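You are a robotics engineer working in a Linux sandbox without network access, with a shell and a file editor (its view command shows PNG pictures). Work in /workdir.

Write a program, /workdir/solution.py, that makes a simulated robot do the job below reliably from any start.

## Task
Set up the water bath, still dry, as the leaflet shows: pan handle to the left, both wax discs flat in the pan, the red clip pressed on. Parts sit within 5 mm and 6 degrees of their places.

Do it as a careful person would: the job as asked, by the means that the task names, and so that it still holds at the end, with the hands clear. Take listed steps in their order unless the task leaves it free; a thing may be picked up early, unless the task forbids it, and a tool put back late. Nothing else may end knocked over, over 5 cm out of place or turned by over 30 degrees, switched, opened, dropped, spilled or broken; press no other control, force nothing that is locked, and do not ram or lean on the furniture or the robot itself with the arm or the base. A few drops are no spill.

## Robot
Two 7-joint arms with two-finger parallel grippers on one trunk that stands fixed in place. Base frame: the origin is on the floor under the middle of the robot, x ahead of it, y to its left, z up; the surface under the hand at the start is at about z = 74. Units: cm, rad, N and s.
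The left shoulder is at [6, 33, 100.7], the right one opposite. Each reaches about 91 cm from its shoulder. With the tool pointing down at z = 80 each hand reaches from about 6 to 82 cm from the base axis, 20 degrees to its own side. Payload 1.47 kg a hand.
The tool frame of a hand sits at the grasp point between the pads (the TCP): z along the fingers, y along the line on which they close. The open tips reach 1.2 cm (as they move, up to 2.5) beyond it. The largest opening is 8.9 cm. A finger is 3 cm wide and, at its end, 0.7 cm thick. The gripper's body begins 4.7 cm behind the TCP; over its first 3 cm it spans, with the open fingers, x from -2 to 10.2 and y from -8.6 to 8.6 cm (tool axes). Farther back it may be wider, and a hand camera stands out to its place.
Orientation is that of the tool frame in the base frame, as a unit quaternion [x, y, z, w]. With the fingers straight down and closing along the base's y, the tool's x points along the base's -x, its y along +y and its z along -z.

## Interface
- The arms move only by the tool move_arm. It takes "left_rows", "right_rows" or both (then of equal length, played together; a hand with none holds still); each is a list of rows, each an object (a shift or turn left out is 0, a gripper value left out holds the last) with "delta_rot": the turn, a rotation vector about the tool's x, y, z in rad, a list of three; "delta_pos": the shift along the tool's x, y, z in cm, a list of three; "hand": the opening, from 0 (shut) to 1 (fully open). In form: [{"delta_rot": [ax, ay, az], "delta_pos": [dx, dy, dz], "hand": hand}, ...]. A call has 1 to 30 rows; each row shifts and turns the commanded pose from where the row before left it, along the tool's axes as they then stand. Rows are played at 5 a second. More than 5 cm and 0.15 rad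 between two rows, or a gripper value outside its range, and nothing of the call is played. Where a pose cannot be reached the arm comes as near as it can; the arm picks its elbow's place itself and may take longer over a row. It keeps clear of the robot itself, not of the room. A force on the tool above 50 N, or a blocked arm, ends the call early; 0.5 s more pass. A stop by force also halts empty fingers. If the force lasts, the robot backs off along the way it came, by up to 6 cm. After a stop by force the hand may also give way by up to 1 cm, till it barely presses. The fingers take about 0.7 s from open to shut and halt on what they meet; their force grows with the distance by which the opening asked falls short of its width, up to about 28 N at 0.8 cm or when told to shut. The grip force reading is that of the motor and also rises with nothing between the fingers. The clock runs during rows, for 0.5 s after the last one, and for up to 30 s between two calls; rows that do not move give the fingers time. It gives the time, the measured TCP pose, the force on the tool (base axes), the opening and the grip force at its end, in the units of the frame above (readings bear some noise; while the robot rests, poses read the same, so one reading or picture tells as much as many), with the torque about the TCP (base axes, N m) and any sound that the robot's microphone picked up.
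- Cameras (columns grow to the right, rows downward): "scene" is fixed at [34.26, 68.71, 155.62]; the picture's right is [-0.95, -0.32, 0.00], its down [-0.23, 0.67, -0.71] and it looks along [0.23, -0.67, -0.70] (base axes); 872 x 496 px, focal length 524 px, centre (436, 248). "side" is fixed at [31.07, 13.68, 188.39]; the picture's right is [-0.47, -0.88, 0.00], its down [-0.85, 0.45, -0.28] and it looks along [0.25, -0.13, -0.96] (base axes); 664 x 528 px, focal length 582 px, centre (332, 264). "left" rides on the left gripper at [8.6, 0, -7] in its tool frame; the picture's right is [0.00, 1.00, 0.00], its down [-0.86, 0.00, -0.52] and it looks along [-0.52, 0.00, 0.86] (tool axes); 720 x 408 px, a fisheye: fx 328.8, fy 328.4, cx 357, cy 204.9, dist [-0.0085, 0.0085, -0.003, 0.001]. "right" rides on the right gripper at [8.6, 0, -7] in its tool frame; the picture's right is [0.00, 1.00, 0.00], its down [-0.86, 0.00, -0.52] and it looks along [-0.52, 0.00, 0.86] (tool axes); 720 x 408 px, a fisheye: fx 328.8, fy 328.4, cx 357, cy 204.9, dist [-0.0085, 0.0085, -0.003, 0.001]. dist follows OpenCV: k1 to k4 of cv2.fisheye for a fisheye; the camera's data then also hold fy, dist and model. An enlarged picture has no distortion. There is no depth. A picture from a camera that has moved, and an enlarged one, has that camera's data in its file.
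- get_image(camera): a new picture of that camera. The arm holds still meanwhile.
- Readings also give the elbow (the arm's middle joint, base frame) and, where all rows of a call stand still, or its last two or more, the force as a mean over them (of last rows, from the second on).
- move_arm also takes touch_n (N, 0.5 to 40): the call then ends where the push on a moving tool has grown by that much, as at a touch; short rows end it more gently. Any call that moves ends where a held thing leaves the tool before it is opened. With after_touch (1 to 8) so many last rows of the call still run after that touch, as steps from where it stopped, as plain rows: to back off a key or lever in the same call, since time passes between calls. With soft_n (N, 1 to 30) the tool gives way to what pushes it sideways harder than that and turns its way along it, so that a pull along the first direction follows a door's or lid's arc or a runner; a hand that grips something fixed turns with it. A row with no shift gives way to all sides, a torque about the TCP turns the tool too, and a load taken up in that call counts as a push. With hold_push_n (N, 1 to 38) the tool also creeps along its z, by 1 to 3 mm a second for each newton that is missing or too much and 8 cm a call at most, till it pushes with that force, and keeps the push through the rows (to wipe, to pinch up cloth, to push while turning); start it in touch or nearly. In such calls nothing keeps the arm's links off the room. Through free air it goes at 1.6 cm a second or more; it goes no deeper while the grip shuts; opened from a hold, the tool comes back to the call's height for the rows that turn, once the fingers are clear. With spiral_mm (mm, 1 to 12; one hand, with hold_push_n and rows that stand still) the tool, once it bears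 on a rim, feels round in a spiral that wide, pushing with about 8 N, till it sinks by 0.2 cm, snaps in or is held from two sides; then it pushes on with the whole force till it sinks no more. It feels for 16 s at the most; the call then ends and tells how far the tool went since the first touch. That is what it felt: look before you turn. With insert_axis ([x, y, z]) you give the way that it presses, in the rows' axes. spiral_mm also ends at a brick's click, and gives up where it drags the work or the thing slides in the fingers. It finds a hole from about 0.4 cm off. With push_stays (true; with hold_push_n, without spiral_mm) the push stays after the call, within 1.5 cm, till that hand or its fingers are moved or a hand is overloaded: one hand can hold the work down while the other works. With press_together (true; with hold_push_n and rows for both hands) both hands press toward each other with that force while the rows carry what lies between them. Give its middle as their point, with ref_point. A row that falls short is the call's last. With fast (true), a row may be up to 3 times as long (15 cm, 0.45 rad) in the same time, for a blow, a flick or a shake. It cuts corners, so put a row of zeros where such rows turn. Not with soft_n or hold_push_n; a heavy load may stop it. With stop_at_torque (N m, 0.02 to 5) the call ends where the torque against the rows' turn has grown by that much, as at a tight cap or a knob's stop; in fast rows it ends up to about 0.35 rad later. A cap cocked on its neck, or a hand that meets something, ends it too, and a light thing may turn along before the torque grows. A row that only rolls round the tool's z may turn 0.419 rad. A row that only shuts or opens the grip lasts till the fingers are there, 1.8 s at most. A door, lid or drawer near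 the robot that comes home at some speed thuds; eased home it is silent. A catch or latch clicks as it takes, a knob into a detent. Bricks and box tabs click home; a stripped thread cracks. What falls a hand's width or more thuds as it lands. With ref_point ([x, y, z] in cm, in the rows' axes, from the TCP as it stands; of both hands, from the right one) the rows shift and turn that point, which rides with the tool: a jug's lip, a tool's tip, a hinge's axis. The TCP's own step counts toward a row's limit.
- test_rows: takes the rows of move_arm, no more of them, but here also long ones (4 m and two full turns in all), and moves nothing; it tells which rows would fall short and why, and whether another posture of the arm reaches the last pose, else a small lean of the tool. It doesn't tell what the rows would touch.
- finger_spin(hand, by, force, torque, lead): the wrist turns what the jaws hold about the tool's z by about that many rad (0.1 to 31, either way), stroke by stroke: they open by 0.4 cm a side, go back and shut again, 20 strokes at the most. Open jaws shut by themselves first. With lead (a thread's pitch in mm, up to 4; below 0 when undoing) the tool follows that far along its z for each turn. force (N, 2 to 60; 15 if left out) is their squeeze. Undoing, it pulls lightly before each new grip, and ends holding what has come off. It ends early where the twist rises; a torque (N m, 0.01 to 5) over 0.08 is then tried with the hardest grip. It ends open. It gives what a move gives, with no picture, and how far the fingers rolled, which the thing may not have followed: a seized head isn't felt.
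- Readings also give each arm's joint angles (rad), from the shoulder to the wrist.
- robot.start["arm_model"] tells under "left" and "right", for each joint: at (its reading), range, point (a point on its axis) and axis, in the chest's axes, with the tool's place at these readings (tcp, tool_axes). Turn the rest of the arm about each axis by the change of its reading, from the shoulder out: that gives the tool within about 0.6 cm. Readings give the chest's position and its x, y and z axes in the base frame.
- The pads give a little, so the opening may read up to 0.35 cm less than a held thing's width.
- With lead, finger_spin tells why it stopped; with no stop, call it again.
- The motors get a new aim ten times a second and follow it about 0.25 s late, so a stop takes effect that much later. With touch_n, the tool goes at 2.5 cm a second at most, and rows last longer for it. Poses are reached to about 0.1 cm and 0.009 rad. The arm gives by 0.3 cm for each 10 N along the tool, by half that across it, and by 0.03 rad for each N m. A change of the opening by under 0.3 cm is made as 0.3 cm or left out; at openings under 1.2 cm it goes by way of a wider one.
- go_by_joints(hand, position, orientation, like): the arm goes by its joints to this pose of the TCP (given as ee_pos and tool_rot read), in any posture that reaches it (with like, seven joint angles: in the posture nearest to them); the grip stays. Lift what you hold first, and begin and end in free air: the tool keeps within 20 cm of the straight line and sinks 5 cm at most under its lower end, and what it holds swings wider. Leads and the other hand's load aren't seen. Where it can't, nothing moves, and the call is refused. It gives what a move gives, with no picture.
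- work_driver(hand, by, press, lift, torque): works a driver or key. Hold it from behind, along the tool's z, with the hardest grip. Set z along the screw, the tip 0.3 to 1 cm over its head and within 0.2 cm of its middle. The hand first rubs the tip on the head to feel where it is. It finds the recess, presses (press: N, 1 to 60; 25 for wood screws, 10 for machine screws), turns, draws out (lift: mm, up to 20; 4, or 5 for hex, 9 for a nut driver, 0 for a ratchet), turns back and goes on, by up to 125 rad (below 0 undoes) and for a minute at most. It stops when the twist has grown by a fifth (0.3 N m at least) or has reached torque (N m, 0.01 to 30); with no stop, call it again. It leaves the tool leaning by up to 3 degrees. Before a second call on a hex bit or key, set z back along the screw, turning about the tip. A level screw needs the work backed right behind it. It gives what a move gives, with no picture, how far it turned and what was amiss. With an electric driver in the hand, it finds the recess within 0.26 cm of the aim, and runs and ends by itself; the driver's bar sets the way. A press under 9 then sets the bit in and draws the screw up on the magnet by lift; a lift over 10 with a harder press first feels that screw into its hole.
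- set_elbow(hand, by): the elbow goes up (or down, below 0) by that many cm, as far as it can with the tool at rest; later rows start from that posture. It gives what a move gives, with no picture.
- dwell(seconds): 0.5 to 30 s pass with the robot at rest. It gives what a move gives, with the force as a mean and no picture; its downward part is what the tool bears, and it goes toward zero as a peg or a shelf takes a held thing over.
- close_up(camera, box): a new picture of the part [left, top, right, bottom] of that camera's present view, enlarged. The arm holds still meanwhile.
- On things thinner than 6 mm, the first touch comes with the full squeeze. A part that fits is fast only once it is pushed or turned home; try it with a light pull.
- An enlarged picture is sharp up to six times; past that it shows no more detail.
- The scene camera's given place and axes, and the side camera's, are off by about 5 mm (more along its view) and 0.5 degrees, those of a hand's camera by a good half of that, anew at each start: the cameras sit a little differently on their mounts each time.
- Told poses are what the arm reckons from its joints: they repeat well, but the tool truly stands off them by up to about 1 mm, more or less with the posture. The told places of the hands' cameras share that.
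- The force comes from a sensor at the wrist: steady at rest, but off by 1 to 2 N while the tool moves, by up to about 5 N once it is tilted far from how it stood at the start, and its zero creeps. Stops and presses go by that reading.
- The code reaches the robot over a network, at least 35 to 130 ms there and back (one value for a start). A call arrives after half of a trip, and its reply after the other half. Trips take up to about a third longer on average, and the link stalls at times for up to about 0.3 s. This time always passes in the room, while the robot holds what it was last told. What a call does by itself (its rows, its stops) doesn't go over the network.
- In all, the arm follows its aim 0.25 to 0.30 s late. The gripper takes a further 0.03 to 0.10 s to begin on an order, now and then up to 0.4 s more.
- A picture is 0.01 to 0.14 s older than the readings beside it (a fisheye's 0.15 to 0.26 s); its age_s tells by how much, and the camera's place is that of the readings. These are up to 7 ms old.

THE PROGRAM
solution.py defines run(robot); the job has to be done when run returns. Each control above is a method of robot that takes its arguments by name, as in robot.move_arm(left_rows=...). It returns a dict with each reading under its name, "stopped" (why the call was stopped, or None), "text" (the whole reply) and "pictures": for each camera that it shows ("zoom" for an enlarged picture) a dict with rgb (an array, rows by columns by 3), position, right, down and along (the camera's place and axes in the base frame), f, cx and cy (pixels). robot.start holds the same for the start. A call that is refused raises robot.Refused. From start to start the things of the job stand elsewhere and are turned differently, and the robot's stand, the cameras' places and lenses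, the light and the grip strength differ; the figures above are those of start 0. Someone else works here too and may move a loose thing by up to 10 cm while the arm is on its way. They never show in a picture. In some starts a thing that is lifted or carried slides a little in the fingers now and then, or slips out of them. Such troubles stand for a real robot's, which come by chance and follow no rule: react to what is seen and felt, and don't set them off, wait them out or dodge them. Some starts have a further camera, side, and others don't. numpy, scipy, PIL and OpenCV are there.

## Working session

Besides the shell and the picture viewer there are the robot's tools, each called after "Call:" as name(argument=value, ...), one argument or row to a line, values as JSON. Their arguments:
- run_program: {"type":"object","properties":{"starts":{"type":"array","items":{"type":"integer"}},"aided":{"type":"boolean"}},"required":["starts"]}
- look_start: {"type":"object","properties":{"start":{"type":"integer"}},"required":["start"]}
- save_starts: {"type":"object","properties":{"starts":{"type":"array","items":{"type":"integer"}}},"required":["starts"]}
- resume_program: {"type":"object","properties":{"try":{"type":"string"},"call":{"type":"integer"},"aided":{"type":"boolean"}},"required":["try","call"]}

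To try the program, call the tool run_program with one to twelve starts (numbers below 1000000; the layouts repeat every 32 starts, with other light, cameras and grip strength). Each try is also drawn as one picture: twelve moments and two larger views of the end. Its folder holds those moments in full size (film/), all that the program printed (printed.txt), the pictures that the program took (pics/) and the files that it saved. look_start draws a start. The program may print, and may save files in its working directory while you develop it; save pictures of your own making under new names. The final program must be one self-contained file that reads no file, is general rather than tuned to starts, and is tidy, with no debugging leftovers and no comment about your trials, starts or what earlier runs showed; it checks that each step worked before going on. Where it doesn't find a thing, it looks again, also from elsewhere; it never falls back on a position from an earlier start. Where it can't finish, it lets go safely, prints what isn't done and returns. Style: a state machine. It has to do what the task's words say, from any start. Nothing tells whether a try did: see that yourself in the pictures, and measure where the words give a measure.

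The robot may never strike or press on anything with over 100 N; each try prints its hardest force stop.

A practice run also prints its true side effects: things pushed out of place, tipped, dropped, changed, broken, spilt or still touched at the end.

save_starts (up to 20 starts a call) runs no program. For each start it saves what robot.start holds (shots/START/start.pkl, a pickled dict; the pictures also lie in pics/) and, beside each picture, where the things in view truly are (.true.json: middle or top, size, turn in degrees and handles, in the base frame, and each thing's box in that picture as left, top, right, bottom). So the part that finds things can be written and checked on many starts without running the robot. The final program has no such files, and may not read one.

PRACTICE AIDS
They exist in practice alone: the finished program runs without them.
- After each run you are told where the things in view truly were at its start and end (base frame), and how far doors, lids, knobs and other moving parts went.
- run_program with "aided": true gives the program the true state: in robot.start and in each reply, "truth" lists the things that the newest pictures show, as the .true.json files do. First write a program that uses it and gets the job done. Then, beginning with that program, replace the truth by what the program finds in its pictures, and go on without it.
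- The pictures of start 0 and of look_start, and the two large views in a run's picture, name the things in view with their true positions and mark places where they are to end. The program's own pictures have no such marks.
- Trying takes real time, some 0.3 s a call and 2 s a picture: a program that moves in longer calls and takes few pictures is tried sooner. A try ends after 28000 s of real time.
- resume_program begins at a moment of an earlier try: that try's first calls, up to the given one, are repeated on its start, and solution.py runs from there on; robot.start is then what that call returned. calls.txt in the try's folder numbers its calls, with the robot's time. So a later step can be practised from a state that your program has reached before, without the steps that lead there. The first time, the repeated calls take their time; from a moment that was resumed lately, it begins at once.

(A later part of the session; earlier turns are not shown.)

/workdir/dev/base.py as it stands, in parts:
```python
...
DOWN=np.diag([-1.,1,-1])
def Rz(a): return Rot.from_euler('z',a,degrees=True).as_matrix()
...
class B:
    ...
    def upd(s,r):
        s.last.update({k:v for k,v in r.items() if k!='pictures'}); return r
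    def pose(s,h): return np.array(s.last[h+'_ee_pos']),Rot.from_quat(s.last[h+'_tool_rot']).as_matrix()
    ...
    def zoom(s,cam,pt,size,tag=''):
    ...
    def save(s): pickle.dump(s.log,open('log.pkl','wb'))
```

```bash
cd /workdir; python3 - <<'EOF'
import pickle, numpy as np
from scipy.spatial.transform import Rotation as Rot
np.set_printoptions(precision=3,suppress=True,linewidth=160)
O=[];A=[]
def fk(m,q,chest):
    R=np.eye(3);t=np.zeros(3)
    for i in range(7):
        a=np.array(m['axis'][i]);a/=np.linalg.norm(a);p=np.array(m['point'][i])
        Ri=Rot.from_rotvec(a*(q[i]-m['at'][i])).as_matrix()
        t=t+R@(p-Ri@p);R=R@Ri
    return R,t
for s in range(12):
    d=pickle.load(open(f'shots/{s}/start.pkl','rb'))
    for h in('left','right'):
        P=d['pictures'][h];R=Rot.from_quat(d[h+'_tool_rot']).as_matrix()
        O.append(R.T@(P['position']-d[h+'_ee_pos']));A.append(R.T@np.array([P['right'],P['down'],P['along']]).T)
        m=d['arm_model'][h]
        if s<2:
            # zero configuration
            Rr=np.eye(3);t=np.zeros(3)
            print(h)
            for i in range(7):
                a=np.array(m['axis'][i]);a/=np.linalg.norm(a);p=np.array(m['point'][i])
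                print(Rr@p+t,Rr@a)
                Ri=Rot.from_rotvec(a*(0-m['at'][i])).as_matrix()
                t=t+Rr@(p-Ri@p);Rr=Rr@Ri
            print(Rr@m['tcp']+t,Rr@np.array(m['tool_axes']).T)
        print(s,h,O[-1],np.array(m['tcp'])+[0,0,100.7]-d[h+'_ee_pos'],d[h+'_joint angles'],{k:v for k,v in P.items() if k in('f','cx','cy','fy','dist')} if s<3 else '')
print(np.mean(O,0),np.std(O,0));print(np.mean(A,0).round(5).tolist(),np.std(A,0))
EOF
```

```text
left
[ 6. 33.  0.] [ 0.  0. -1.]
[ 6. 33.  0.] [-0.  1.  0.]
[ 5.999 33.007 29.303] [ 0. -0. -1.]
[11.25  32.996 29.305] [ 0.  1. -0.]
[ 3.5   33.005 63.554] [ 0. -0. -1.]
[ 3.5   33.005 63.554] [ 0.  1. -0.]
[-4.096 33.004 73.252] [ 0. -0. -1.]
[-4.096 33.003 88.232] [[-1. -0. -0.]
 [ 0. -1.  0.]
 [-0.  0.  1.]]
0 left [ 8.65  -0.053 -7.07 ] [0.   0.   0.01] [0.738, -0.244, -0.075, 1.888, -0.019, 1.497, -2.478] {'f': 328.8, 'cx': 357.0, 'cy': 204.9, 'fy': 328.4, 'dist': array([-0.009,  0.009, -0.003,  0.001])}
right
[  6. -33.   0.] [0. 0. 1.]
[  6. -33.   0.] [-0.  1.  0.]
[  5.997 -32.996  29.295] [-0. -0.  1.]
[ 11.251 -32.996  29.3  ] [-0.  1. -0.]
[  3.494 -33.     63.553] [-0. -0.  1.]
[  3.494 -33.     63.553] [-0.  1.  0.]
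[ -4.106 -33.005  73.248] [-0. -0.  1.]
[ -4.116 -33.008  88.228] [[-1.  0. -0.]
 [-0. -1. -0.]
 [-0. -0.  1.]]
0 right [ 8.67 -0.04 -7.08] [0.   0.02 0.  ] [1.691, -0.641, -0.977, 1.885, -0.52, 1.642, -2.361] {'f': 328.8, 'cx': 357.0, 'cy': 204.9, 'fy': 328.4, 'dist': array([-0.009,  0.009, -0.003,  0.001])}
left
[ 6. 33.  0.] [ 0.  0. -1.]
[ 6. 33.  0.] [0. 1. 0.]
[ 5.998 32.994 29.295] [ 0.  0. -1.]
[11.252 32.993 29.3  ] [-0.  1.  0.]
[ 3.49  32.997 63.55 ] [ 0.  0. -1.]
[ 3.49  32.997 63.55 ] [-0.  1.  0.]
[-4.104 32.99  73.249] [ 0.  0. -1.]
[-4.104 32.99  88.229] [[-1.  0. -0.]
 [-0. -1. -0.]
 [-0. -0.  1.]]
1 left [ 8.62  -0.047 -7.08 ] [-0.01  0.01  0.  ] [1.101, -0.588, -0.88, 2.112, -0.445, 1.445, -2.77] {'f': 328.8, 'cx': 357.0, 'cy': 204.9, 'fy': 328.4, 'dist': array([-0.009,  0.009, -0.003,  0.001])}
right
[  6. -33.   0.] [0. 0. 1.]
[  6. -33.   0.] [0. 1. 0.]
[  6.006 -33.001  29.302] [0. 0. 1.]
[ 11.254 -32.996  29.295] [-0.  1. -0.]
[  3.502 -32.997  63.538] [-0.  0.  1.]
[  3.502 -32.997  63.538] [-0.  1.  0.]
[ -4.099 -32.998  73.239] [ 0. -0.  1.]
[ -4.097 -32.997  88.219] [[-1.  0.  0.]
 [-0. -1. -0.]
 [ 0. -0.  1.]]
1 right [ 8.61 -0.05 -7.1 ] [-0.01  0.    0.  ] [0.529, 0.012, 0.066, 1.866, 0.0, 1.264, -2.545] {'f': 328.8, 'cx': 357.0, 'cy': 204.9, 'fy': 328.4, 'dist': array([-0.009,  0.009, -0.003,  0.001])}
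2 left [ 8.656 -0.05  -7.037] [ 0.01 -0.02 -0.01] [1.428, -0.808, -0.791, 2.169, -0.541, 1.6, -2.342] {'f': 328.8, 'cx': 357.0, 'cy': 204.9, 'fy': 328.4, 'dist': array([-0.009,  0.009, -0.003,  0.001])}
2 right [ 8.69 -0.01 -7.11] [0. 0. 0.] [0.997, -0.18, -0.476, 1.998, -0.086, 1.306, -2.59] {'f': 328.8, 'cx': 357.0, 'cy': 204.9, 'fy': 328.4, 'dist': array([-0.009,  0.009, -0.003,  0.001])}
3 left [ 8.644  0.039 -7.073] [0.01 0.   0.02] [0.651, -0.389, -0.269, 2.114, -0.101, 1.407, -2.726] 
3 right [ 8.65  0.04 -7.07] [0.01 0.01 0.01] [1.007, -0.389, -0.337, 1.981, -0.127, 1.531, -2.443] 
4 left [ 8.566  0.024 -7.087] [0.01 0.01 0.  ] [1.429, -0.592, -1.014, 2.084, -0.503, 1.419, -2.557] 
4 right [ 8.51  -0.016 -7.12 ] [ 0.02 -0.02  0.  ] [1.122, -0.464, -0.428, 1.988, -0.187, 1.583, -2.412] 
5 left [ 8.61  -0.047 -7.07 ] [-0.03  0.02  0.  ] [0.805, -0.56, -0.415, 2.049, -0.216, 1.613, -2.705] 
5 right [ 8.55  -0.041 -7.13 ] [-0.01  0.02  0.  ] [0.96, -0.34, -0.291, 1.986, -0.098, 1.485, -2.449] 
6 left [ 8.646 -0.013 -7.067] [ 0.   -0.01 -0.01] [1.155, -0.778, -0.705, 2.161, -0.476, 1.62, -2.557] 
6 right [ 8.67  0.   -7.09] [0. 0. 0.] [0.628, -0.171, 0.065, 1.901, 0.01, 1.41, -2.45] 
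7 left [ 8.614  0.023 -7.053] [0. 0. 0.] [1.054, -0.445, -0.384, 2.028, -0.159, 1.532, -2.429] 
7 right [ 8.606  0.063 -7.097] [ 0.01  0.03 -0.01] [1.422, -0.518, -0.82, 2.053, -0.374, 1.468, -2.428] 
8 left [ 8.66   0.023 -7.09 ] [-0.01  0.    0.01] [1.143, -0.29, -0.702, 1.958, -0.188, 1.41, -2.651] 
8 right [ 8.704  0.07  -7.093] [ 0.01  0.01 -0.01] [1.042, -0.436, -0.38, 2.094, -0.157, 1.457, -2.429] 
9 left [ 8.636  0.03  -7.077] [ 0.   -0.01  0.  ] [1.456, -0.618, -0.881, 2.197, -0.473, 1.389, -2.374] 
9 right [ 8.664  0.064 -7.103] [0.01 0.01 0.  ] [0.951, -0.354, -0.29, 2.028, -0.098, 1.456, -2.45] 
10 left [ 8.58  0.03 -7.1 ] [0.   0.02 0.  ] [1.222, -0.309, -0.691, 2.054, -0.201, 1.333, -2.539] 
10 right [ 8.57  0.05 -7.11] [ 0.    0.   -0.01] [0.785, -0.145, -0.272, 1.939, -0.04, 1.342, -2.615] 
11 left [ 8.62 -0.03 -7.09] [0.   0.01 0.01] [0.651, -0.361, -0.255, 2.033, -0.091, 1.459, -2.719] 
11 right [ 8.616 -0.047 -7.107] [0.01 0.03 0.  ] [1.419, -0.545, -0.838, 2.124, -0.401, 1.414, -2.416] 
[ 8.625  0.    -7.088] [0.045 0.041 0.021]
[[5e-05, -0.85587, -0.51719], [1.0, 0.00018, -0.00019], [0.00026, -0.51718, 0.85587]] [[0.001 0.    0.001]
 [0.    0.001 0.001]
 [0.001 0.001 0.   ]]
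```

```bash
cd /workdir; cat >> dev/base.py <<'EOF'
def orient(yaw,tx=0,ty=0):
    return Rz(yaw)@Rot.from_rotvec(np.radians([tx,ty,0])).as_matrix()@DOWN
CAM=np.array([8.625,0,-7.09])
class C(B):
    """pose = p, unwrapped yaw, local tilts"""
    def __init__(s,robot):
        super().__init__(robot); s.o={'left':np.zeros(3),'right':np.zeros(3)}
    def mv(s,h,p,yaw,tx=0,ty=0,step=3.,rstep=7.,hand=None,test=True,**kw):
        p0,Rc=s.pose(h); o0=s.o[h]; o1=np.array([yaw,tx,ty],float); p=np.array(p,float)
        n=int(max(1,np.ceil(np.linalg.norm(p-p0)/step),np.ceil(np.linalg.norm(o1-o0)/rstep)))
        rows=[]
        for i in range(1,n+1):
            R=orient(*(o0+(o1-o0)*i/n))
            row={'delta_pos':(Rc.T@((p-p0)/n)).tolist(),'delta_rot':Rot.from_matrix(Rc.T@R).as_rotvec().tolist()}
            if hand is not None: row['hand']=hand
            rows.append(row);Rc=R
        if test:
            k=int(np.ceil(n/28)); tr=[];Rc=s.pose(h)[1]; m=int(np.ceil(n/k))
            for i in range(1,m+1):
                R=orient(*(o0+(o1-o0)*i/m))
                tr.append({'delta_pos':(Rc.T@((p-p0)/m)).tolist(),'delta_rot':Rot.from_matrix(Rc.T@R).as_rotvec().tolist()});Rc=R
            t=s.r.test_rows(**{h+'_rows':tr})['text']
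            if 'every row' not in t:
                print('SKIP',h,p.round(1),o1,t); return None
        for i in range(0,len(rows),30):
            r=s.upd(s.r.move_arm(**{h+'_rows':rows[i:i+30]},**kw))
            if r['stopped']: break
        s.o[h]=o1
        pp,RR=s.pose(h)
        print('mv',h,np.round(p,2),o1,'err',np.round(pp-p,2),round(np.degrees(Rot.from_matrix(RR.T@orient(*o1)).magnitude()),2),'stop',r['stopped'],'F',r[h+'_contact_force'],'q',r[h+'_joint angles'],'gap',r[h+'_finger_gap'],'t',r['clock'])
        return r
    def look(s,h,pt,dist,yaw,ty=0,size=10,tag='',off=22):
        R=orient(yaw,0,ty); d=R@np.array([-np.sin(np.radians(off)),0,np.cos(np.radians(off))])
        p=np.array(pt)-dist*d-R@CAM
        if s.mv(h,p,yaw,0,ty) is None: return
        s.upd(s.r.dwell(seconds=.5))
        return s.zoom(h,pt,size,tag)
EOF
cat dev/base.py > solution.py; cat >> solution.py <<'EOF'
def run(robot):
    b=C(robot)
    b.mv('left',[35,30,105],0)
    for yaw,ty in((0,0),(-60,0),(-120,0),(-180,0),(-240,0),(-90,0),(-90,-25),(-10,-25)):
        b.look('right',[62.6,-22.7,76.5],19,yaw,ty,5,'clip')
        if abs(yaw-b.o['right'][0])<1:
            b.look('right',[54.1,-20.8,77.2],21,yaw,ty,10,'thermo')
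        if ty==0 and yaw in(0,-120,-240):
            b.look('right',[63,-7,80],27,yaw,0,22,'warmer')
            b.zoom('right',[72,-19,78],8,'block')
        b.mv('right',b.pose('right')[0]+[0,0,5],*b.o['right'])
    b.mv('right',[50,-30,100],-10)
    for yaw,ty in((-30,0),(-90,0),(-150,0),(-210,0),(-270,0),(-40,-25),(-130,-25)):
        b.look('right',[53.8,-43,82],28,yaw,ty,22,'pan')
        b.zoom('right',[54.7,-49.8,84.5],6,'tab')
        b.look('right',[71.1,-41.2,76.5],26,yaw,ty,18,'collar')
    b.mv('right',[40,-35,105],-30)
    for yaw,ty in((20,0),(90,0),(150,0),(210,0),(270,0),(30,-25),(110,-25)):
        b.look('left',[67.9,28,79],27,yaw,ty,20,'pot')
        b.look('left',[50.5,28.6,76],22,yaw,ty,14,'trivet')
        if yaw in(20,150,270,30): b.look('left',[49.2,10.5,76],20,yaw,ty,8,'disc')
        if yaw in(20,150,270): b.look('left',[63,-7,80],27,yaw,0,22,'warmer')
    b.save()
EOF
```

```text
(no output)
```

Call:
run_program(
  starts=[0],
)

```text
start 0: the program ran to its end; ended at 212 s after 241 calls; force stops 0; side effects: none; picture: runs/004_start0/film.png
truly, at the start (base frame, cm): enamel pot middle [67.9, 28.0, 78.3], turned 167.0 degrees; trivet middle [50.5, 28.6, 76.1], turned 93.0 degrees; steam collar middle [71.1, -41.2, 76.7], turned -77.0 degrees; melting pan middle [53.5, -40.2, 80.4], turned -83.0 degrees; wax disc middle [49.2, 10.5, 76.1], turned -114.0 degrees; wax disc middle [62.2, 10.4, 76.1], turned 8.0 degrees; dial thermometer middle [54.1, -20.8, 77.2], turned 48.0 degrees; thermometer clip middle [62.6, -22.7, 76.4], turned -18.0 degrees; wax warmer middle [62.4, -7.0, 78.2], turned -90.0 degrees; yellow work board middle [62.0, -7.0, 76.9], turned -90.0 degrees
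truly, at the end (base frame, cm): enamel pot middle [67.9, 28.0, 78.3], turned 167.0 degrees; trivet middle [50.5, 28.6, 76.1], turned 93.0 degrees; steam collar middle [71.1, -41.2, 76.7], turned -77.0 degrees; melting pan middle [53.5, -40.2, 80.4], turned -83.0 degrees; wax disc middle [49.2, 10.5, 76.1], turned -114.0 degrees; wax disc middle [62.2, 10.4, 76.1], turned 8.0 degrees; dial thermometer middle [54.1, -20.8, 77.2], turned 48.0 degrees; thermometer clip middle [62.6, -22.7, 76.4], turned -18.0 degrees; wax warmer middle [62.4, -7.0, 78.2], turned -90.0 degrees; yellow work board middle [62.0, -7.0, 76.9], turned -90.0 degrees; water bath leaflet middle [92.2, 2.8, 87.3], turned -98.0 degrees
array([ 1.    ,  0.0032, -0.0029]), 'down': array([ 0.0042, -0.854 ,  0.5202]), 'along': array([-8.000e-04, -5.203e-01, -8.540e-01]), 'f': 350.2, 'cx': 357.5, 'cy': 445.0, 'age_s': 0.235} (720, 720, 3)
mv left [60.16 23.53 94.63] [ 30.   0. -25.] err [ 0.1  -0.16  0.07] 0.17 stop None F [0.1, -0.2, 0.0] q [0.377, 0.103, -0.119, 2.091, -0.475, 0.686, -2.028] gap 8.88 t 199.8
zoom 57 pot left [143, 28, 574, 272] 1.24 times; it has an f, cx and cy of its own {'position': array([50.97, 17.99, 97.47]), 'right': array([-0.4995,  0.8663,  0.0013]), 'down': array([0.4803, 0.2756, 0.8328]), 'along': array([ 0.721 ,  0.4166, -0.5536]), 'f': 408.9, 'cx': 356.3, 'cy': 458.0, 'age_s': 0.231} (720, 720, 3)
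mv left [45.93 25.96 88.22] [ 30.   0. -25.] err [-0.01 -0.11 -0.01] 0.14 stop None F [0.3, -0.5, 0.2] q [0.353, -0.237, -0.098, 2.653, -0.705, 0.51, -1.78] gap 8.88 t 202.9
zoom 58 trivet left [173, 49, 543, 259] 1.58 times; it has an f, cx and cy of its own {'position': array([36.61, 20.43, 90.99]), 'right': array([-0.4995,  0.8663,  0.001 ]), 'down': array([0.4848, 0.2786, 0.8291]), 'along': array([ 0.718 ,  0.4146, -0.5591]), 'f': 518.0, 'cx': 357.5, 'cy': 463.5, 'age_s': 0.211} (720, 720, 3)
mv left [45.9   8.59 86.86] [ 30.   0. -25.] err [-0.01 -0.08  0.02] 0.27 stop None F [0.3, -0.4, 0.1] q [0.529, 0.065, 0.155, 2.332, -0.686, 0.703, -1.408] gap 8.88 t 206.1
zoom 59 disc left [240, 85, 473, 217] 2.81 times; it has an f, cx and cy of its own {'position': array([36.54,  3.15, 89.59]), 'right': array([-5.010e-01,  8.654e-01, -7.000e-04]), 'down': array([0.4773, 0.277 , 0.834 ]), 'along': array([ 0.722 ,  0.4174, -0.5518]), 'f': 925.1, 'cx': 361.5, 'cy': 527.7, 'age_s': 0.234} (720, 720, 3)
SKIP left [71.  19.6 94.6] [110.   0. -25.] left hand would fall short: row 12 (row 12: the arm is stretched; short by 2.3 cm and 0.105 rad; no clear posture reaches the last pose from here; it does with the tool turned by [0.157, -0.454, -0.227] rad about the base axes)
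mv left [52.3  23.64 88.22] [110.   0. -25.] err [-0.08 -0.04 -0.03] 0.14 stop None F [0.6, -0.4, 0.4] q [0.429, 0.311, -0.087, 1.894, -0.318, 1.241, -0.728] gap 8.88 t 210.5
zoom 60 trivet left [170, 48, 541, 258] 1.57 times; it has an f, cx and cy of its own {'position': array([55.93, 13.5 , 90.99]), 'right': array([-9.397e-01, -3.420e-01,  6.000e-04]), 'down': array([-0.1912,  0.5269,  0.8282]), 'along': array([-0.2835,  0.7781, -0.5606]), 'f': 515.5, 'cx': 363.5, 'cy': 465.2, 'age_s': 0.226} (720, 720, 3)
```

```bash
cd /workdir; d=$(ls -d runs/* | tail -1); echo $d; grep -v '^zoom' $d/printed.txt | cut -c1-230
```

```text
runs/004_start0
mv left [ 35.  30. 105.] [0. 0. 0.] err [-0.01  0.04 -0.02] 0.26 stop None F [0.0, -0.1, -0.1] q [0.567, -0.696, -0.332, 2.367, -0.211, 1.447, -2.81] gap 8.88 t 2.3
mv right [ 64.11 -22.7   87.03] [0. 0. 0.] err [ 0.02  0.04 -0.02] 0.11 stop None F [-0.2, 0.0, -0.3] q [2.478, -0.883, -1.97, 1.599, -0.848, 1.25, -2.475] gap 8.88 t 5.3
mv right [ 54.86 -20.8   89.58] [0. 0. 0.] err [ 0.   -0.04  0.01] 0.2 stop None F [-0.2, -0.6, -0.2] q [2.194, -0.684, -1.738, 1.977, -0.75, 1.155, -2.374] gap 8.88 t 8.0
mv right [61.51 -7.   97.94] [0. 0. 0.] err [ 0.01 -0.04 -0.11] 0.2 stop None F [0.0, 0.2, -0.2] q [2.859, -0.831, -1.934, 1.286, -0.763, 1.51, -2.304] gap 8.88 t 11.2
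mv right [ 61.48  -6.99 102.86] [0. 0. 0.] err [0.08 0.   0.04] 0.0 stop None F [0.1, -0.4, -0.3] q [2.93, -0.792, -1.953, 1.136, -0.723, 1.625, -2.349] gap 8.88 t 13.6
mv right [ 63.35 -24.01  87.03] [-60.   0.   0.] err [-0.07 -0.03  0.01] 0.25 stop None F [-0.3, -0.3, -0.1] q [2.515, -0.723, -2.136, 1.669, -0.667, 1.134, -1.525] gap 8.88 t 16.3
mv right [ 54.48 -21.46  89.58] [-60.   0.   0.] err [ 0.05 -0.04 -0.06] 0.25 stop None F [0.1, -0.6, -0.5] q [2.244, -0.466, -1.894, 2.021, -0.518, 1.025, -1.489] gap 8.88 t 19.1
mv right [ 54.57 -21.48  94.57] [-60.   0.   0.] err [-0.08  0.   -0.05] 0.28 stop None F [-0.2, -0.2, -0.2] q [2.171, -0.394, -1.799, 1.951, -0.422, 1.133, -1.552] gap 8.88 t 21.4
mv right [ 61.85 -24.01  87.03] [-120.    0.    0.] err [0.05 0.04 0.1 ] 0.19 stop None F [-0.4, 0.0, -0.1] q [2.571, -0.597, -2.258, 1.749, -0.527, 1.052, -0.548] gap 8.88 t 23.9
mv right [ 53.72 -21.46  89.58] [-120.    0.    0.] err [ 0.01  0.01 -0.08] 0.36 stop None F [-0.1, -0.1, -0.1] q [2.395, -0.29, -2.094, 2.063, -0.312, 0.955, -0.578] gap 8.88 t 26.6
mv right [63.74 -5.71 97.94] [-120.    0.    0.] err [-0.02  0.11  0.08] 0.3 stop None F [-0.2, 0.2, -0.1] q [3.063, -0.785, -2.218, 1.129, -0.604, 1.484, -0.319] gap 8.88 t 30.1
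mv right [ 63.73  -5.64 103.04] [-120.    0.    0.] err [ 0.01 -0.02 -0.04] 0.36 stop None F [-0.1, -0.3, -0.3] q [3.056, -0.935, -1.873, 0.908, -0.894, 1.745, -0.258] gap 8.88 t 32.6
mv right [ 61.09 -22.7   87.03] [-180.    0.    0.] err [ 0.05 -0.01  0.12] 0.53 stop None F [-0.2, 0.0, 0.2] q [2.382, -0.827, -1.911, 1.74, -0.841, 1.211, 0.703] gap 8.88 t 35.1
mv right [ 53.34 -20.8   89.58] [-180.    0.    0.] err [-0.09  0.06 -0.03] 0.47 stop None F [-0.4, 0.1, 0.1] q [2.128, -0.675, -1.681, 2.04, -0.752, 1.138, 0.789] gap 8.88 t 37.8
mv right [ 53.3  -20.76  94.55] [-180.    0.    0.] err [ 0.08 -0.05  0.09] 0.34 stop None F [0.0, -0.2, -0.3] q [2.084, -0.632, -1.587, 1.958, -0.668, 1.253, 0.742] gap 8.88 t 40.2
mv right [ 61.85 -21.39  87.03] [-240.    0.    0.] err [-0.01  0.05 -0.08] 0.44 stop None F [-0.3, 0.1, 0.0] q [2.527, -0.709, -2.105, 1.716, -0.679, 1.122, 1.677] gap 8.88 t 42.7
mv right [ 53.72 -20.14  89.58] [-240.    0.    0.] err [-0.02 -0.07 -0.02] 0.36 stop None F [-0.1, -0.2, 0.0] q [2.236, -0.469, -1.854, 2.04, -0.536, 1.026, 1.698] gap 8.88 t 45.3
mv right [63.74 -8.29 97.94] [-240.    0.    0.] err [-0.   -0.03 -0.09] 0.36 stop None F [-0.3, -0.1, -0.5] q [2.946, -0.792, -2.112, 1.196, -0.66, 1.489, 1.775] gap 8.88 t 48.4
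mv right [ 63.72  -8.27 102.98] [-240.    0.    0.] err [-0.01 -0.01 -0.07] 0.25 stop None F [0.0, -0.4, -0.3] q [3.012, -0.784, -2.107, 1.031, -0.654, 1.625, 1.744] gap 8.88 t 50.9
mv right [ 62.6  -24.21  87.03] [-90.   0.   0.] err [-0.05  0.02  0.08] 0.3 stop None F [0.0, -0.3, -0.2] q [2.325, -1.049, -1.735, 1.672, -1.056, 1.374, -0.808] gap 8.88 t 56.0
mv right [ 54.1  -21.56  89.58] [-90.   0.   0.] err [-0.03 -0.06  0.03] 0.3 stop None F [-0.2, -0.4, 0.1] q [2.121, -0.948, -1.559, 1.988, -0.988, 1.339, -0.672] gap 8.88 t 58.8
mv right [ 54.11 -21.58  94.6 ] [-90.   0.   0.] err [-0.05  0.05  0.02] 0.32 stop None F [-0.1, -0.6, 0.0] q [2.112, -0.897, -1.48, 1.909, -0.899, 1.433, -0.707] gap 8.88 t 61.1
mv right [ 62.6  -19.62  86.68] [-90.   0. -25.] err [ 0.1  -0.12  0.03] 0.12 stop None F [-0.4, 0.1, -0.6] q [2.794, -0.956, -1.991, 1.45, -1.159, 1.648, -0.672] gap 8.88 t 62.7
mv right [ 54.1  -16.25  88.74] [-90.   0. -25.] err [-0.04 -0.02  0.07] 0.34 stop None F [-0.2, -0.1, 0.0] q [2.676, -0.822, -1.843, 1.74, -1.051, 1.641, -0.492] gap 8.88 t 65.4
mv right [ 54.07 -16.22  93.78] [-90.   0. -25.] err [-0.05 -0.05 -0.02] 0.3 stop None F [-0.5, 0.0, -0.3] q [2.66, -0.764, -1.784, 1.682, -0.998, 1.714, -0.552] gap 8.88 t 67.8
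mv right [ 59.56 -22.16  86.68] [-10.   0. -25.] err [-0.05  0.03 -0.06] 0.23 stop None F [0.1, -0.8, 0.6] q [2.087, -0.99, -1.621, 2.155, -1.546, 1.094, -1.775] gap 8.88 t 71.0
mv right [ 49.62 -20.01  88.74] [-10.   0. -25.] err [-0.01  0.02 -0.06] 0.26 stop None F [0.5, -0.8, 1.0] q [1.871, -0.937, -1.363, 2.452, -1.471, 1.138, -1.642] gap 8.88 t 73.7
mv right [ 49.61 -19.99  93.71] [-10.   0. -25.] err [ 0.06 -0.01  0.01] 0.37 stop None F [0.5, -0.6, 1.1] q [1.831, -0.942, -1.22, 2.398, -1.34, 1.23, -1.719] gap 8.88 t 76.1
mv right [ 50. -30. 100.] [-10.   0.   0.] err [-0.01 -0.05  0.  ] 0.48 stop None F [-0.1, -0.4, -0.2] q [1.796, -1.004, -1.204, 1.995, -0.902, 1.62, -2.192] gap 8.88 t 77.8
mv right [ 52.19 -42.07 100.87] [-30.   0.   0.] err [-0.02 -0.    0.02] 0.15 stop None F [-0.1, 0.0, -0.1] q [1.653, -1.004, -1.257, 1.868, -0.939, 1.663, -2.119] gap 8.88 t 79.5
mv right [ 70.13 -40.64  93.52] [-30.   0.   0.] err [-0.02 -0.04 -0.05] 0.7 stop None F [-0.2, -0.1, -0.2] q [2.372, -1.117, -1.733, 1.133, -1.094, 1.635, -2.274] gap 8.88 t 83.0
mv right [ 53.8  -41.14 100.87] [-90.   0.   0.] err [-0.06 -0.04 -0.08] 0.11 stop None F [-0.2, -0.4, 0.1] q [1.667, -0.827, -1.37, 1.834, -0.81, 1.536, -1.147] gap 8.88 t 86.7
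mv right [ 71.1  -40.09  93.52] [-90.   0.   0.] err [ 0.06 -0.03  0.17] 0.24 stop None F [-0.3, -0.2, -0.4] q [2.433, -1.052, -1.871, 1.084, -0.977, 1.571, -1.276] gap 8.88 t 91.0
mv right [ 55.41 -42.07 100.87] [-150.    0.    0.] err [-0.03  0.08  0.02] 0.16 stop None F [-0.4, 0.2, 0.3] q [1.695, -0.642, -1.525, 1.784, -0.649, 1.426, -0.234] gap 8.88 t 94.8
mv right [ 72.07 -40.64  93.52] [-150.    0.    0.] err [ 0.02 -0.02 -0.13] 0.47 stop None F [-0.4, -0.2, -0.1] q [2.512, -1.018, -2.023, 1.005, -0.871, 1.539, -0.284] gap 8.88 t 99.0
mv right [ 55.41 -43.93 100.87] [-210.    0.    0.] err [-0.03 -0.13 -0.01] 0.23 stop None F [-0.7, 0.0, 0.0] q [1.691, -0.429, -1.695, 1.785, -0.436, 1.323, 0.621] gap 8.88 t 102.8
mv right [ 72.07 -41.76  93.52] [-210.    0.    0.] err [ 0.05 -0.02 -0.07] 0.52 stop None F [-0.2, -0.4, 0.4] q [2.55, -0.969, -2.161, 0.984, -0.761, 1.51, 0.696] gap 8.88 t 106.2
mv right [ 53.8  -44.86 100.87] [-270.    0.    0.] err [-0.1   0.07 -0.1 ] 0.36 stop None F [0.0, -0.4, 0.0] q [1.71, -0.133, -1.895, 1.869, -0.131, 1.229, 1.431] gap 8.88 t 110.1
mv right [ 71.1  -42.31  93.52] [-270.    0.    0.] err [ 0.02 -0.07 -0.1 ] 0.24 stop None F [-0.1, -0.3, 0.1] q [2.522, -0.887, -2.248, 1.087, -0.658, 1.436, 1.723] gap 8.88 t 113.8
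mv right [ 46.4  -36.79  98.32] [-40.   0. -25.] err [-0.03  0.03  0.03] 0.46 stop None F [-0.1, -0.6, 0.5] q [1.414, -1.098, -0.983, 2.449, -1.272, 1.524, -1.567] gap 8.88 t 123.2
mv right [ 64.82 -35.93  91.45] [-40.   0. -25.] err [-0.08  0.05 -0.15] 0.61 stop None F [-0.1, -0.5, 0.7] q [2.033, -1.005, -1.593, 1.904, -1.482, 1.342, -1.62] gap 8.88 t 126.8
mv right [ 60.01 -35.6   98.32] [-130.    0.  -25.] err [0.09 0.05 0.02] 0.18 stop None F [-0.6, 0.6, -0.9] q [2.515, -0.878, -1.848, 1.244, -0.991, 1.983, -0.387] gap 8.88 t 131.5
SKIP right [ 76.4 -34.9  91.5] [-130.    0.  -25.] right hand would fall short: row 4, 5, 6 (row 4: joint 1 at its end (1 is at the shoulder); short by 2.8 cm and 0.0 rad; no clear posture reaches the last pose from here; it does 
mv right [ 40. -35. 105.] [-30.   0.   0.] err [-0.07  0.05  0.04] 0.25 stop None F [-0.1, 0.1, -0.3] q [1.618, -1.283, -0.848, 2.152, -0.89, 1.953, -1.744] gap 8.88 t 136.6
mv left [66.5  27.49 96.94] [20.  0.  0.] err [0.05 0.01 0.11] 0.45 stop None F [0.0, 0.2, 0.2] q [0.426, 0.522, -0.466, 1.377, 0.243, 1.3, -2.84] gap 8.88 t 139.6
mv left [50.86 28.73 89.31] [20.  0.  0.] err [-0.02 -0.04 -0.06] 0.3 stop None F [0.2, -0.3, -0.2] q [0.56, 0.035, -0.466, 2.232, 0.016, 0.878, -2.705] gap 8.88 t 142.9
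mv left [50.26 10.89 87.45] [20.  0.  0.] err [-0.07  0.02  0.01] 0.14 stop None F [-0.1, 0.2, -0.2] q [0.812, 0.204, -0.363, 2.086, 0.096, 0.866, -2.4] gap 8.88 t 146.1
mv left [61.6  -7.51 97.94] [20.  0.  0.] err [-0.17  0.05 -0.11] 0.14 stop None F [-0.4, 0.4, -0.2] q [0.682, 1.021, -0.209, 0.463, 0.18, 1.669, -2.206] gap 8.88 t 150.0
mv left [67.9  26.51 96.94] [90.  0.  0.] err [ 0.12 -0.06 -0.02] 0.36 stop None F [0.2, -0.5, 0.2] q [0.412, 0.585, -0.45, 1.285, 0.257, 1.33, -1.607] gap 8.88 t 154.3
mv left [50.5  28.98 89.31] [90.  0.  0.] err [-0.08 -0.06 -0.04] 0.23 stop None F [-0.2, -0.2, -0.1] q [0.567, 0.019, -0.475, 2.248, 0.007, 0.878, -1.48] gap 8.88 t 157.7
mv left [69.19 27.26 96.94] [150.   0.   0.] err [ 0.02  0.12 -0.01] 0.21 stop None F [-0.3, 0.3, 0.0] q [0.447, 0.658, -0.562, 1.201, 0.337, 1.374, -0.611] gap 8.88 t 161.4
mv left [50.17 28.79 89.31] [150.   0.   0.] err [-0.07 -0.06 -0.02] 0.29 stop None F [0.0, -0.1, 0.1] q [0.71, 0.007, -0.614, 2.26, 0.005, 0.874, -0.436] gap 8.88 t 164.9
mv left [48.22 11.07 87.45] [150.   0.   0.] err [ 0.09 -0.03 -0.  ] 0.2 stop None F [-0.1, -0.1, 0.2] q [0.967, 0.157, -0.501, 2.154, 0.101, 0.852, -0.117] gap 8.88 t 168.2
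SKIP left [64.3 -7.7 97.9] [150.   0.   0.] left hand would fall short: row 9 (row 9: the arm is stretched; short by 2.3 cm and 0.0 rad; no clear posture reaches the last pose from here; it does with the tool turned by [0.14, -0.5
mv left [69.19 28.74 96.94] [210.   0.   0.] err [ 0.03 -0.    0.01] 0.31 stop None F [-0.8, -0.6, 0.1] q [0.469, 0.679, -0.642, 1.196, 0.393, 1.391, 0.387] gap 8.88 t 172.3
mv left [50.17 28.41 89.31] [210.   0.   0.] err [ 0.06 -0.09 -0.06] 0.5 stop None F [-0.1, -0.1, 0.2] q [0.869, 0.016, -0.77, 2.255, 0.024, 0.874, 0.613] gap 8.88 t 175.8
mv left [67.9  29.49 96.94] [270.   0.   0.] err [ 0.   -0.04  0.03] 0.36 stop None F [-0.2, -0.6, 0.3] q [0.592, 0.667, -0.81, 1.292, 0.468, 1.375, 1.377] gap 8.88 t 179.5
mv left [50.5  28.22 89.31] [270.   0.   0.] err [-0.01 -0.11 -0.04] 0.28 stop None F [-0.1, -0.1, 0.3] q [1.121, 0.035, -1.018, 2.248, 0.04, 0.873, 1.648] gap 8.88 t 183.0
mv left [49.2   9.37 87.45] [270.   0.   0.] err [ 0.    0.04 -0.  ] 0.26 stop None F [0.0, -0.2, -0.1] q [1.278, 0.267, -0.815, 2.086, 0.244, 0.887, 1.895] gap 8.88 t 186.4
mv left [63.   -5.51 97.94] [270.   0.   0.] err [-0.06  0.23 -0.13] 0.4 stop None F [0.2, 0.5, 0.2] q [0.696, 1.072, -0.525, 0.401, 0.466, 1.717, 2.072] gap 8.88 t 190.2
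mv left [60.16 23.53 94.63] [ 30.   0. -25.] err [ 0.1  -0.16  0.07] 0.17 stop None F [0.1, -0.2, 0.0] q [0.377, 0.103, -0.119, 2.091, -0.475, 0.686, -2.028] gap 8.88 t 199.8
mv left [45.93 25.96 88.22] [ 30.   0. -25.] err [-0.01 -0.11 -0.01] 0.14 stop None F [0.3, -0.5, 0.2] q [0.353, -0.237, -0.098, 2.653, -0.705, 0.51, -1.78] gap 8.88 t 202.9
mv left [45.9   8.59 86.86] [ 30.   0. -25.] err [-0.01 -0.08  0.02] 0.27 stop None F [0.3, -0.4, 0.1] q [0.529, 0.065, 0.155, 2.332, -0.686, 0.703, -1.408] gap 8.88 t 206.1
SKIP left [71.  19.6 94.6] [110.   0. -25.] left hand would fall short: row 12 (row 12: the arm is stretched; short by 2.3 cm and 0.105 rad; no clear posture reaches the last pose from here; it does with the tool turned by [0.157,
mv left [52.3  23.64 88.22] [110.   0. -25.] err [-0.08 -0.04 -0.03] 0.14 stop None F [0.6, -0.4, 0.4] q [0.429, 0.311, -0.087, 1.894, -0.318, 1.241, -0.728] gap 8.88 t 210.5
```

```bash
cd /workdir; cat > dev/mont.py <<'EOF'
import pickle,sys,numpy as np,cv2
def mont(ims,out,cols=3,sz=600):
    L=[]
    for t,im in ims:
        h,w=im.shape[:2]; k=sz/max(h,w)
        im=cv2.resize(im,(int(w*k),int(h*k)),interpolation=cv2.INTER_AREA)[:,:,::-1]
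        c=np.zeros((sz,sz,3),np.uint8); c[:im.shape[0],:im.shape[1]]=im
        cv2.putText(c,str(t),(5,20),0,0.6,(255,255,255),2);L.append(c)
    while len(L)%cols: L.append(L[0]*0)
    cv2.imwrite(out,np.vstack([np.hstack(L[i:i+cols]) for i in range(0,len(L),cols)]))
if __name__=='__main__':
    log=pickle.load(open(sys.argv[1],'rb'))
    for tag in set(e['tag'] for e in log):
        mont([(i,e['pic']['rgb']) for i,e in enumerate(log) if e['tag']==tag][:6],f'tmp/m_{tag}.png')
EOF
python3 dev/mont.py runs/004_start0/log.pkl; ls tmp
```

```text
m_block.png
m_clip.png
m_collar.png
m_disc.png
m_pan.png
m_pot.png
m_scene0.png
m_scene1.png
m_side0.png
m_side1.png
m_tab.png
m_thermo.png
m_trivet.png
m_warmer.png
```

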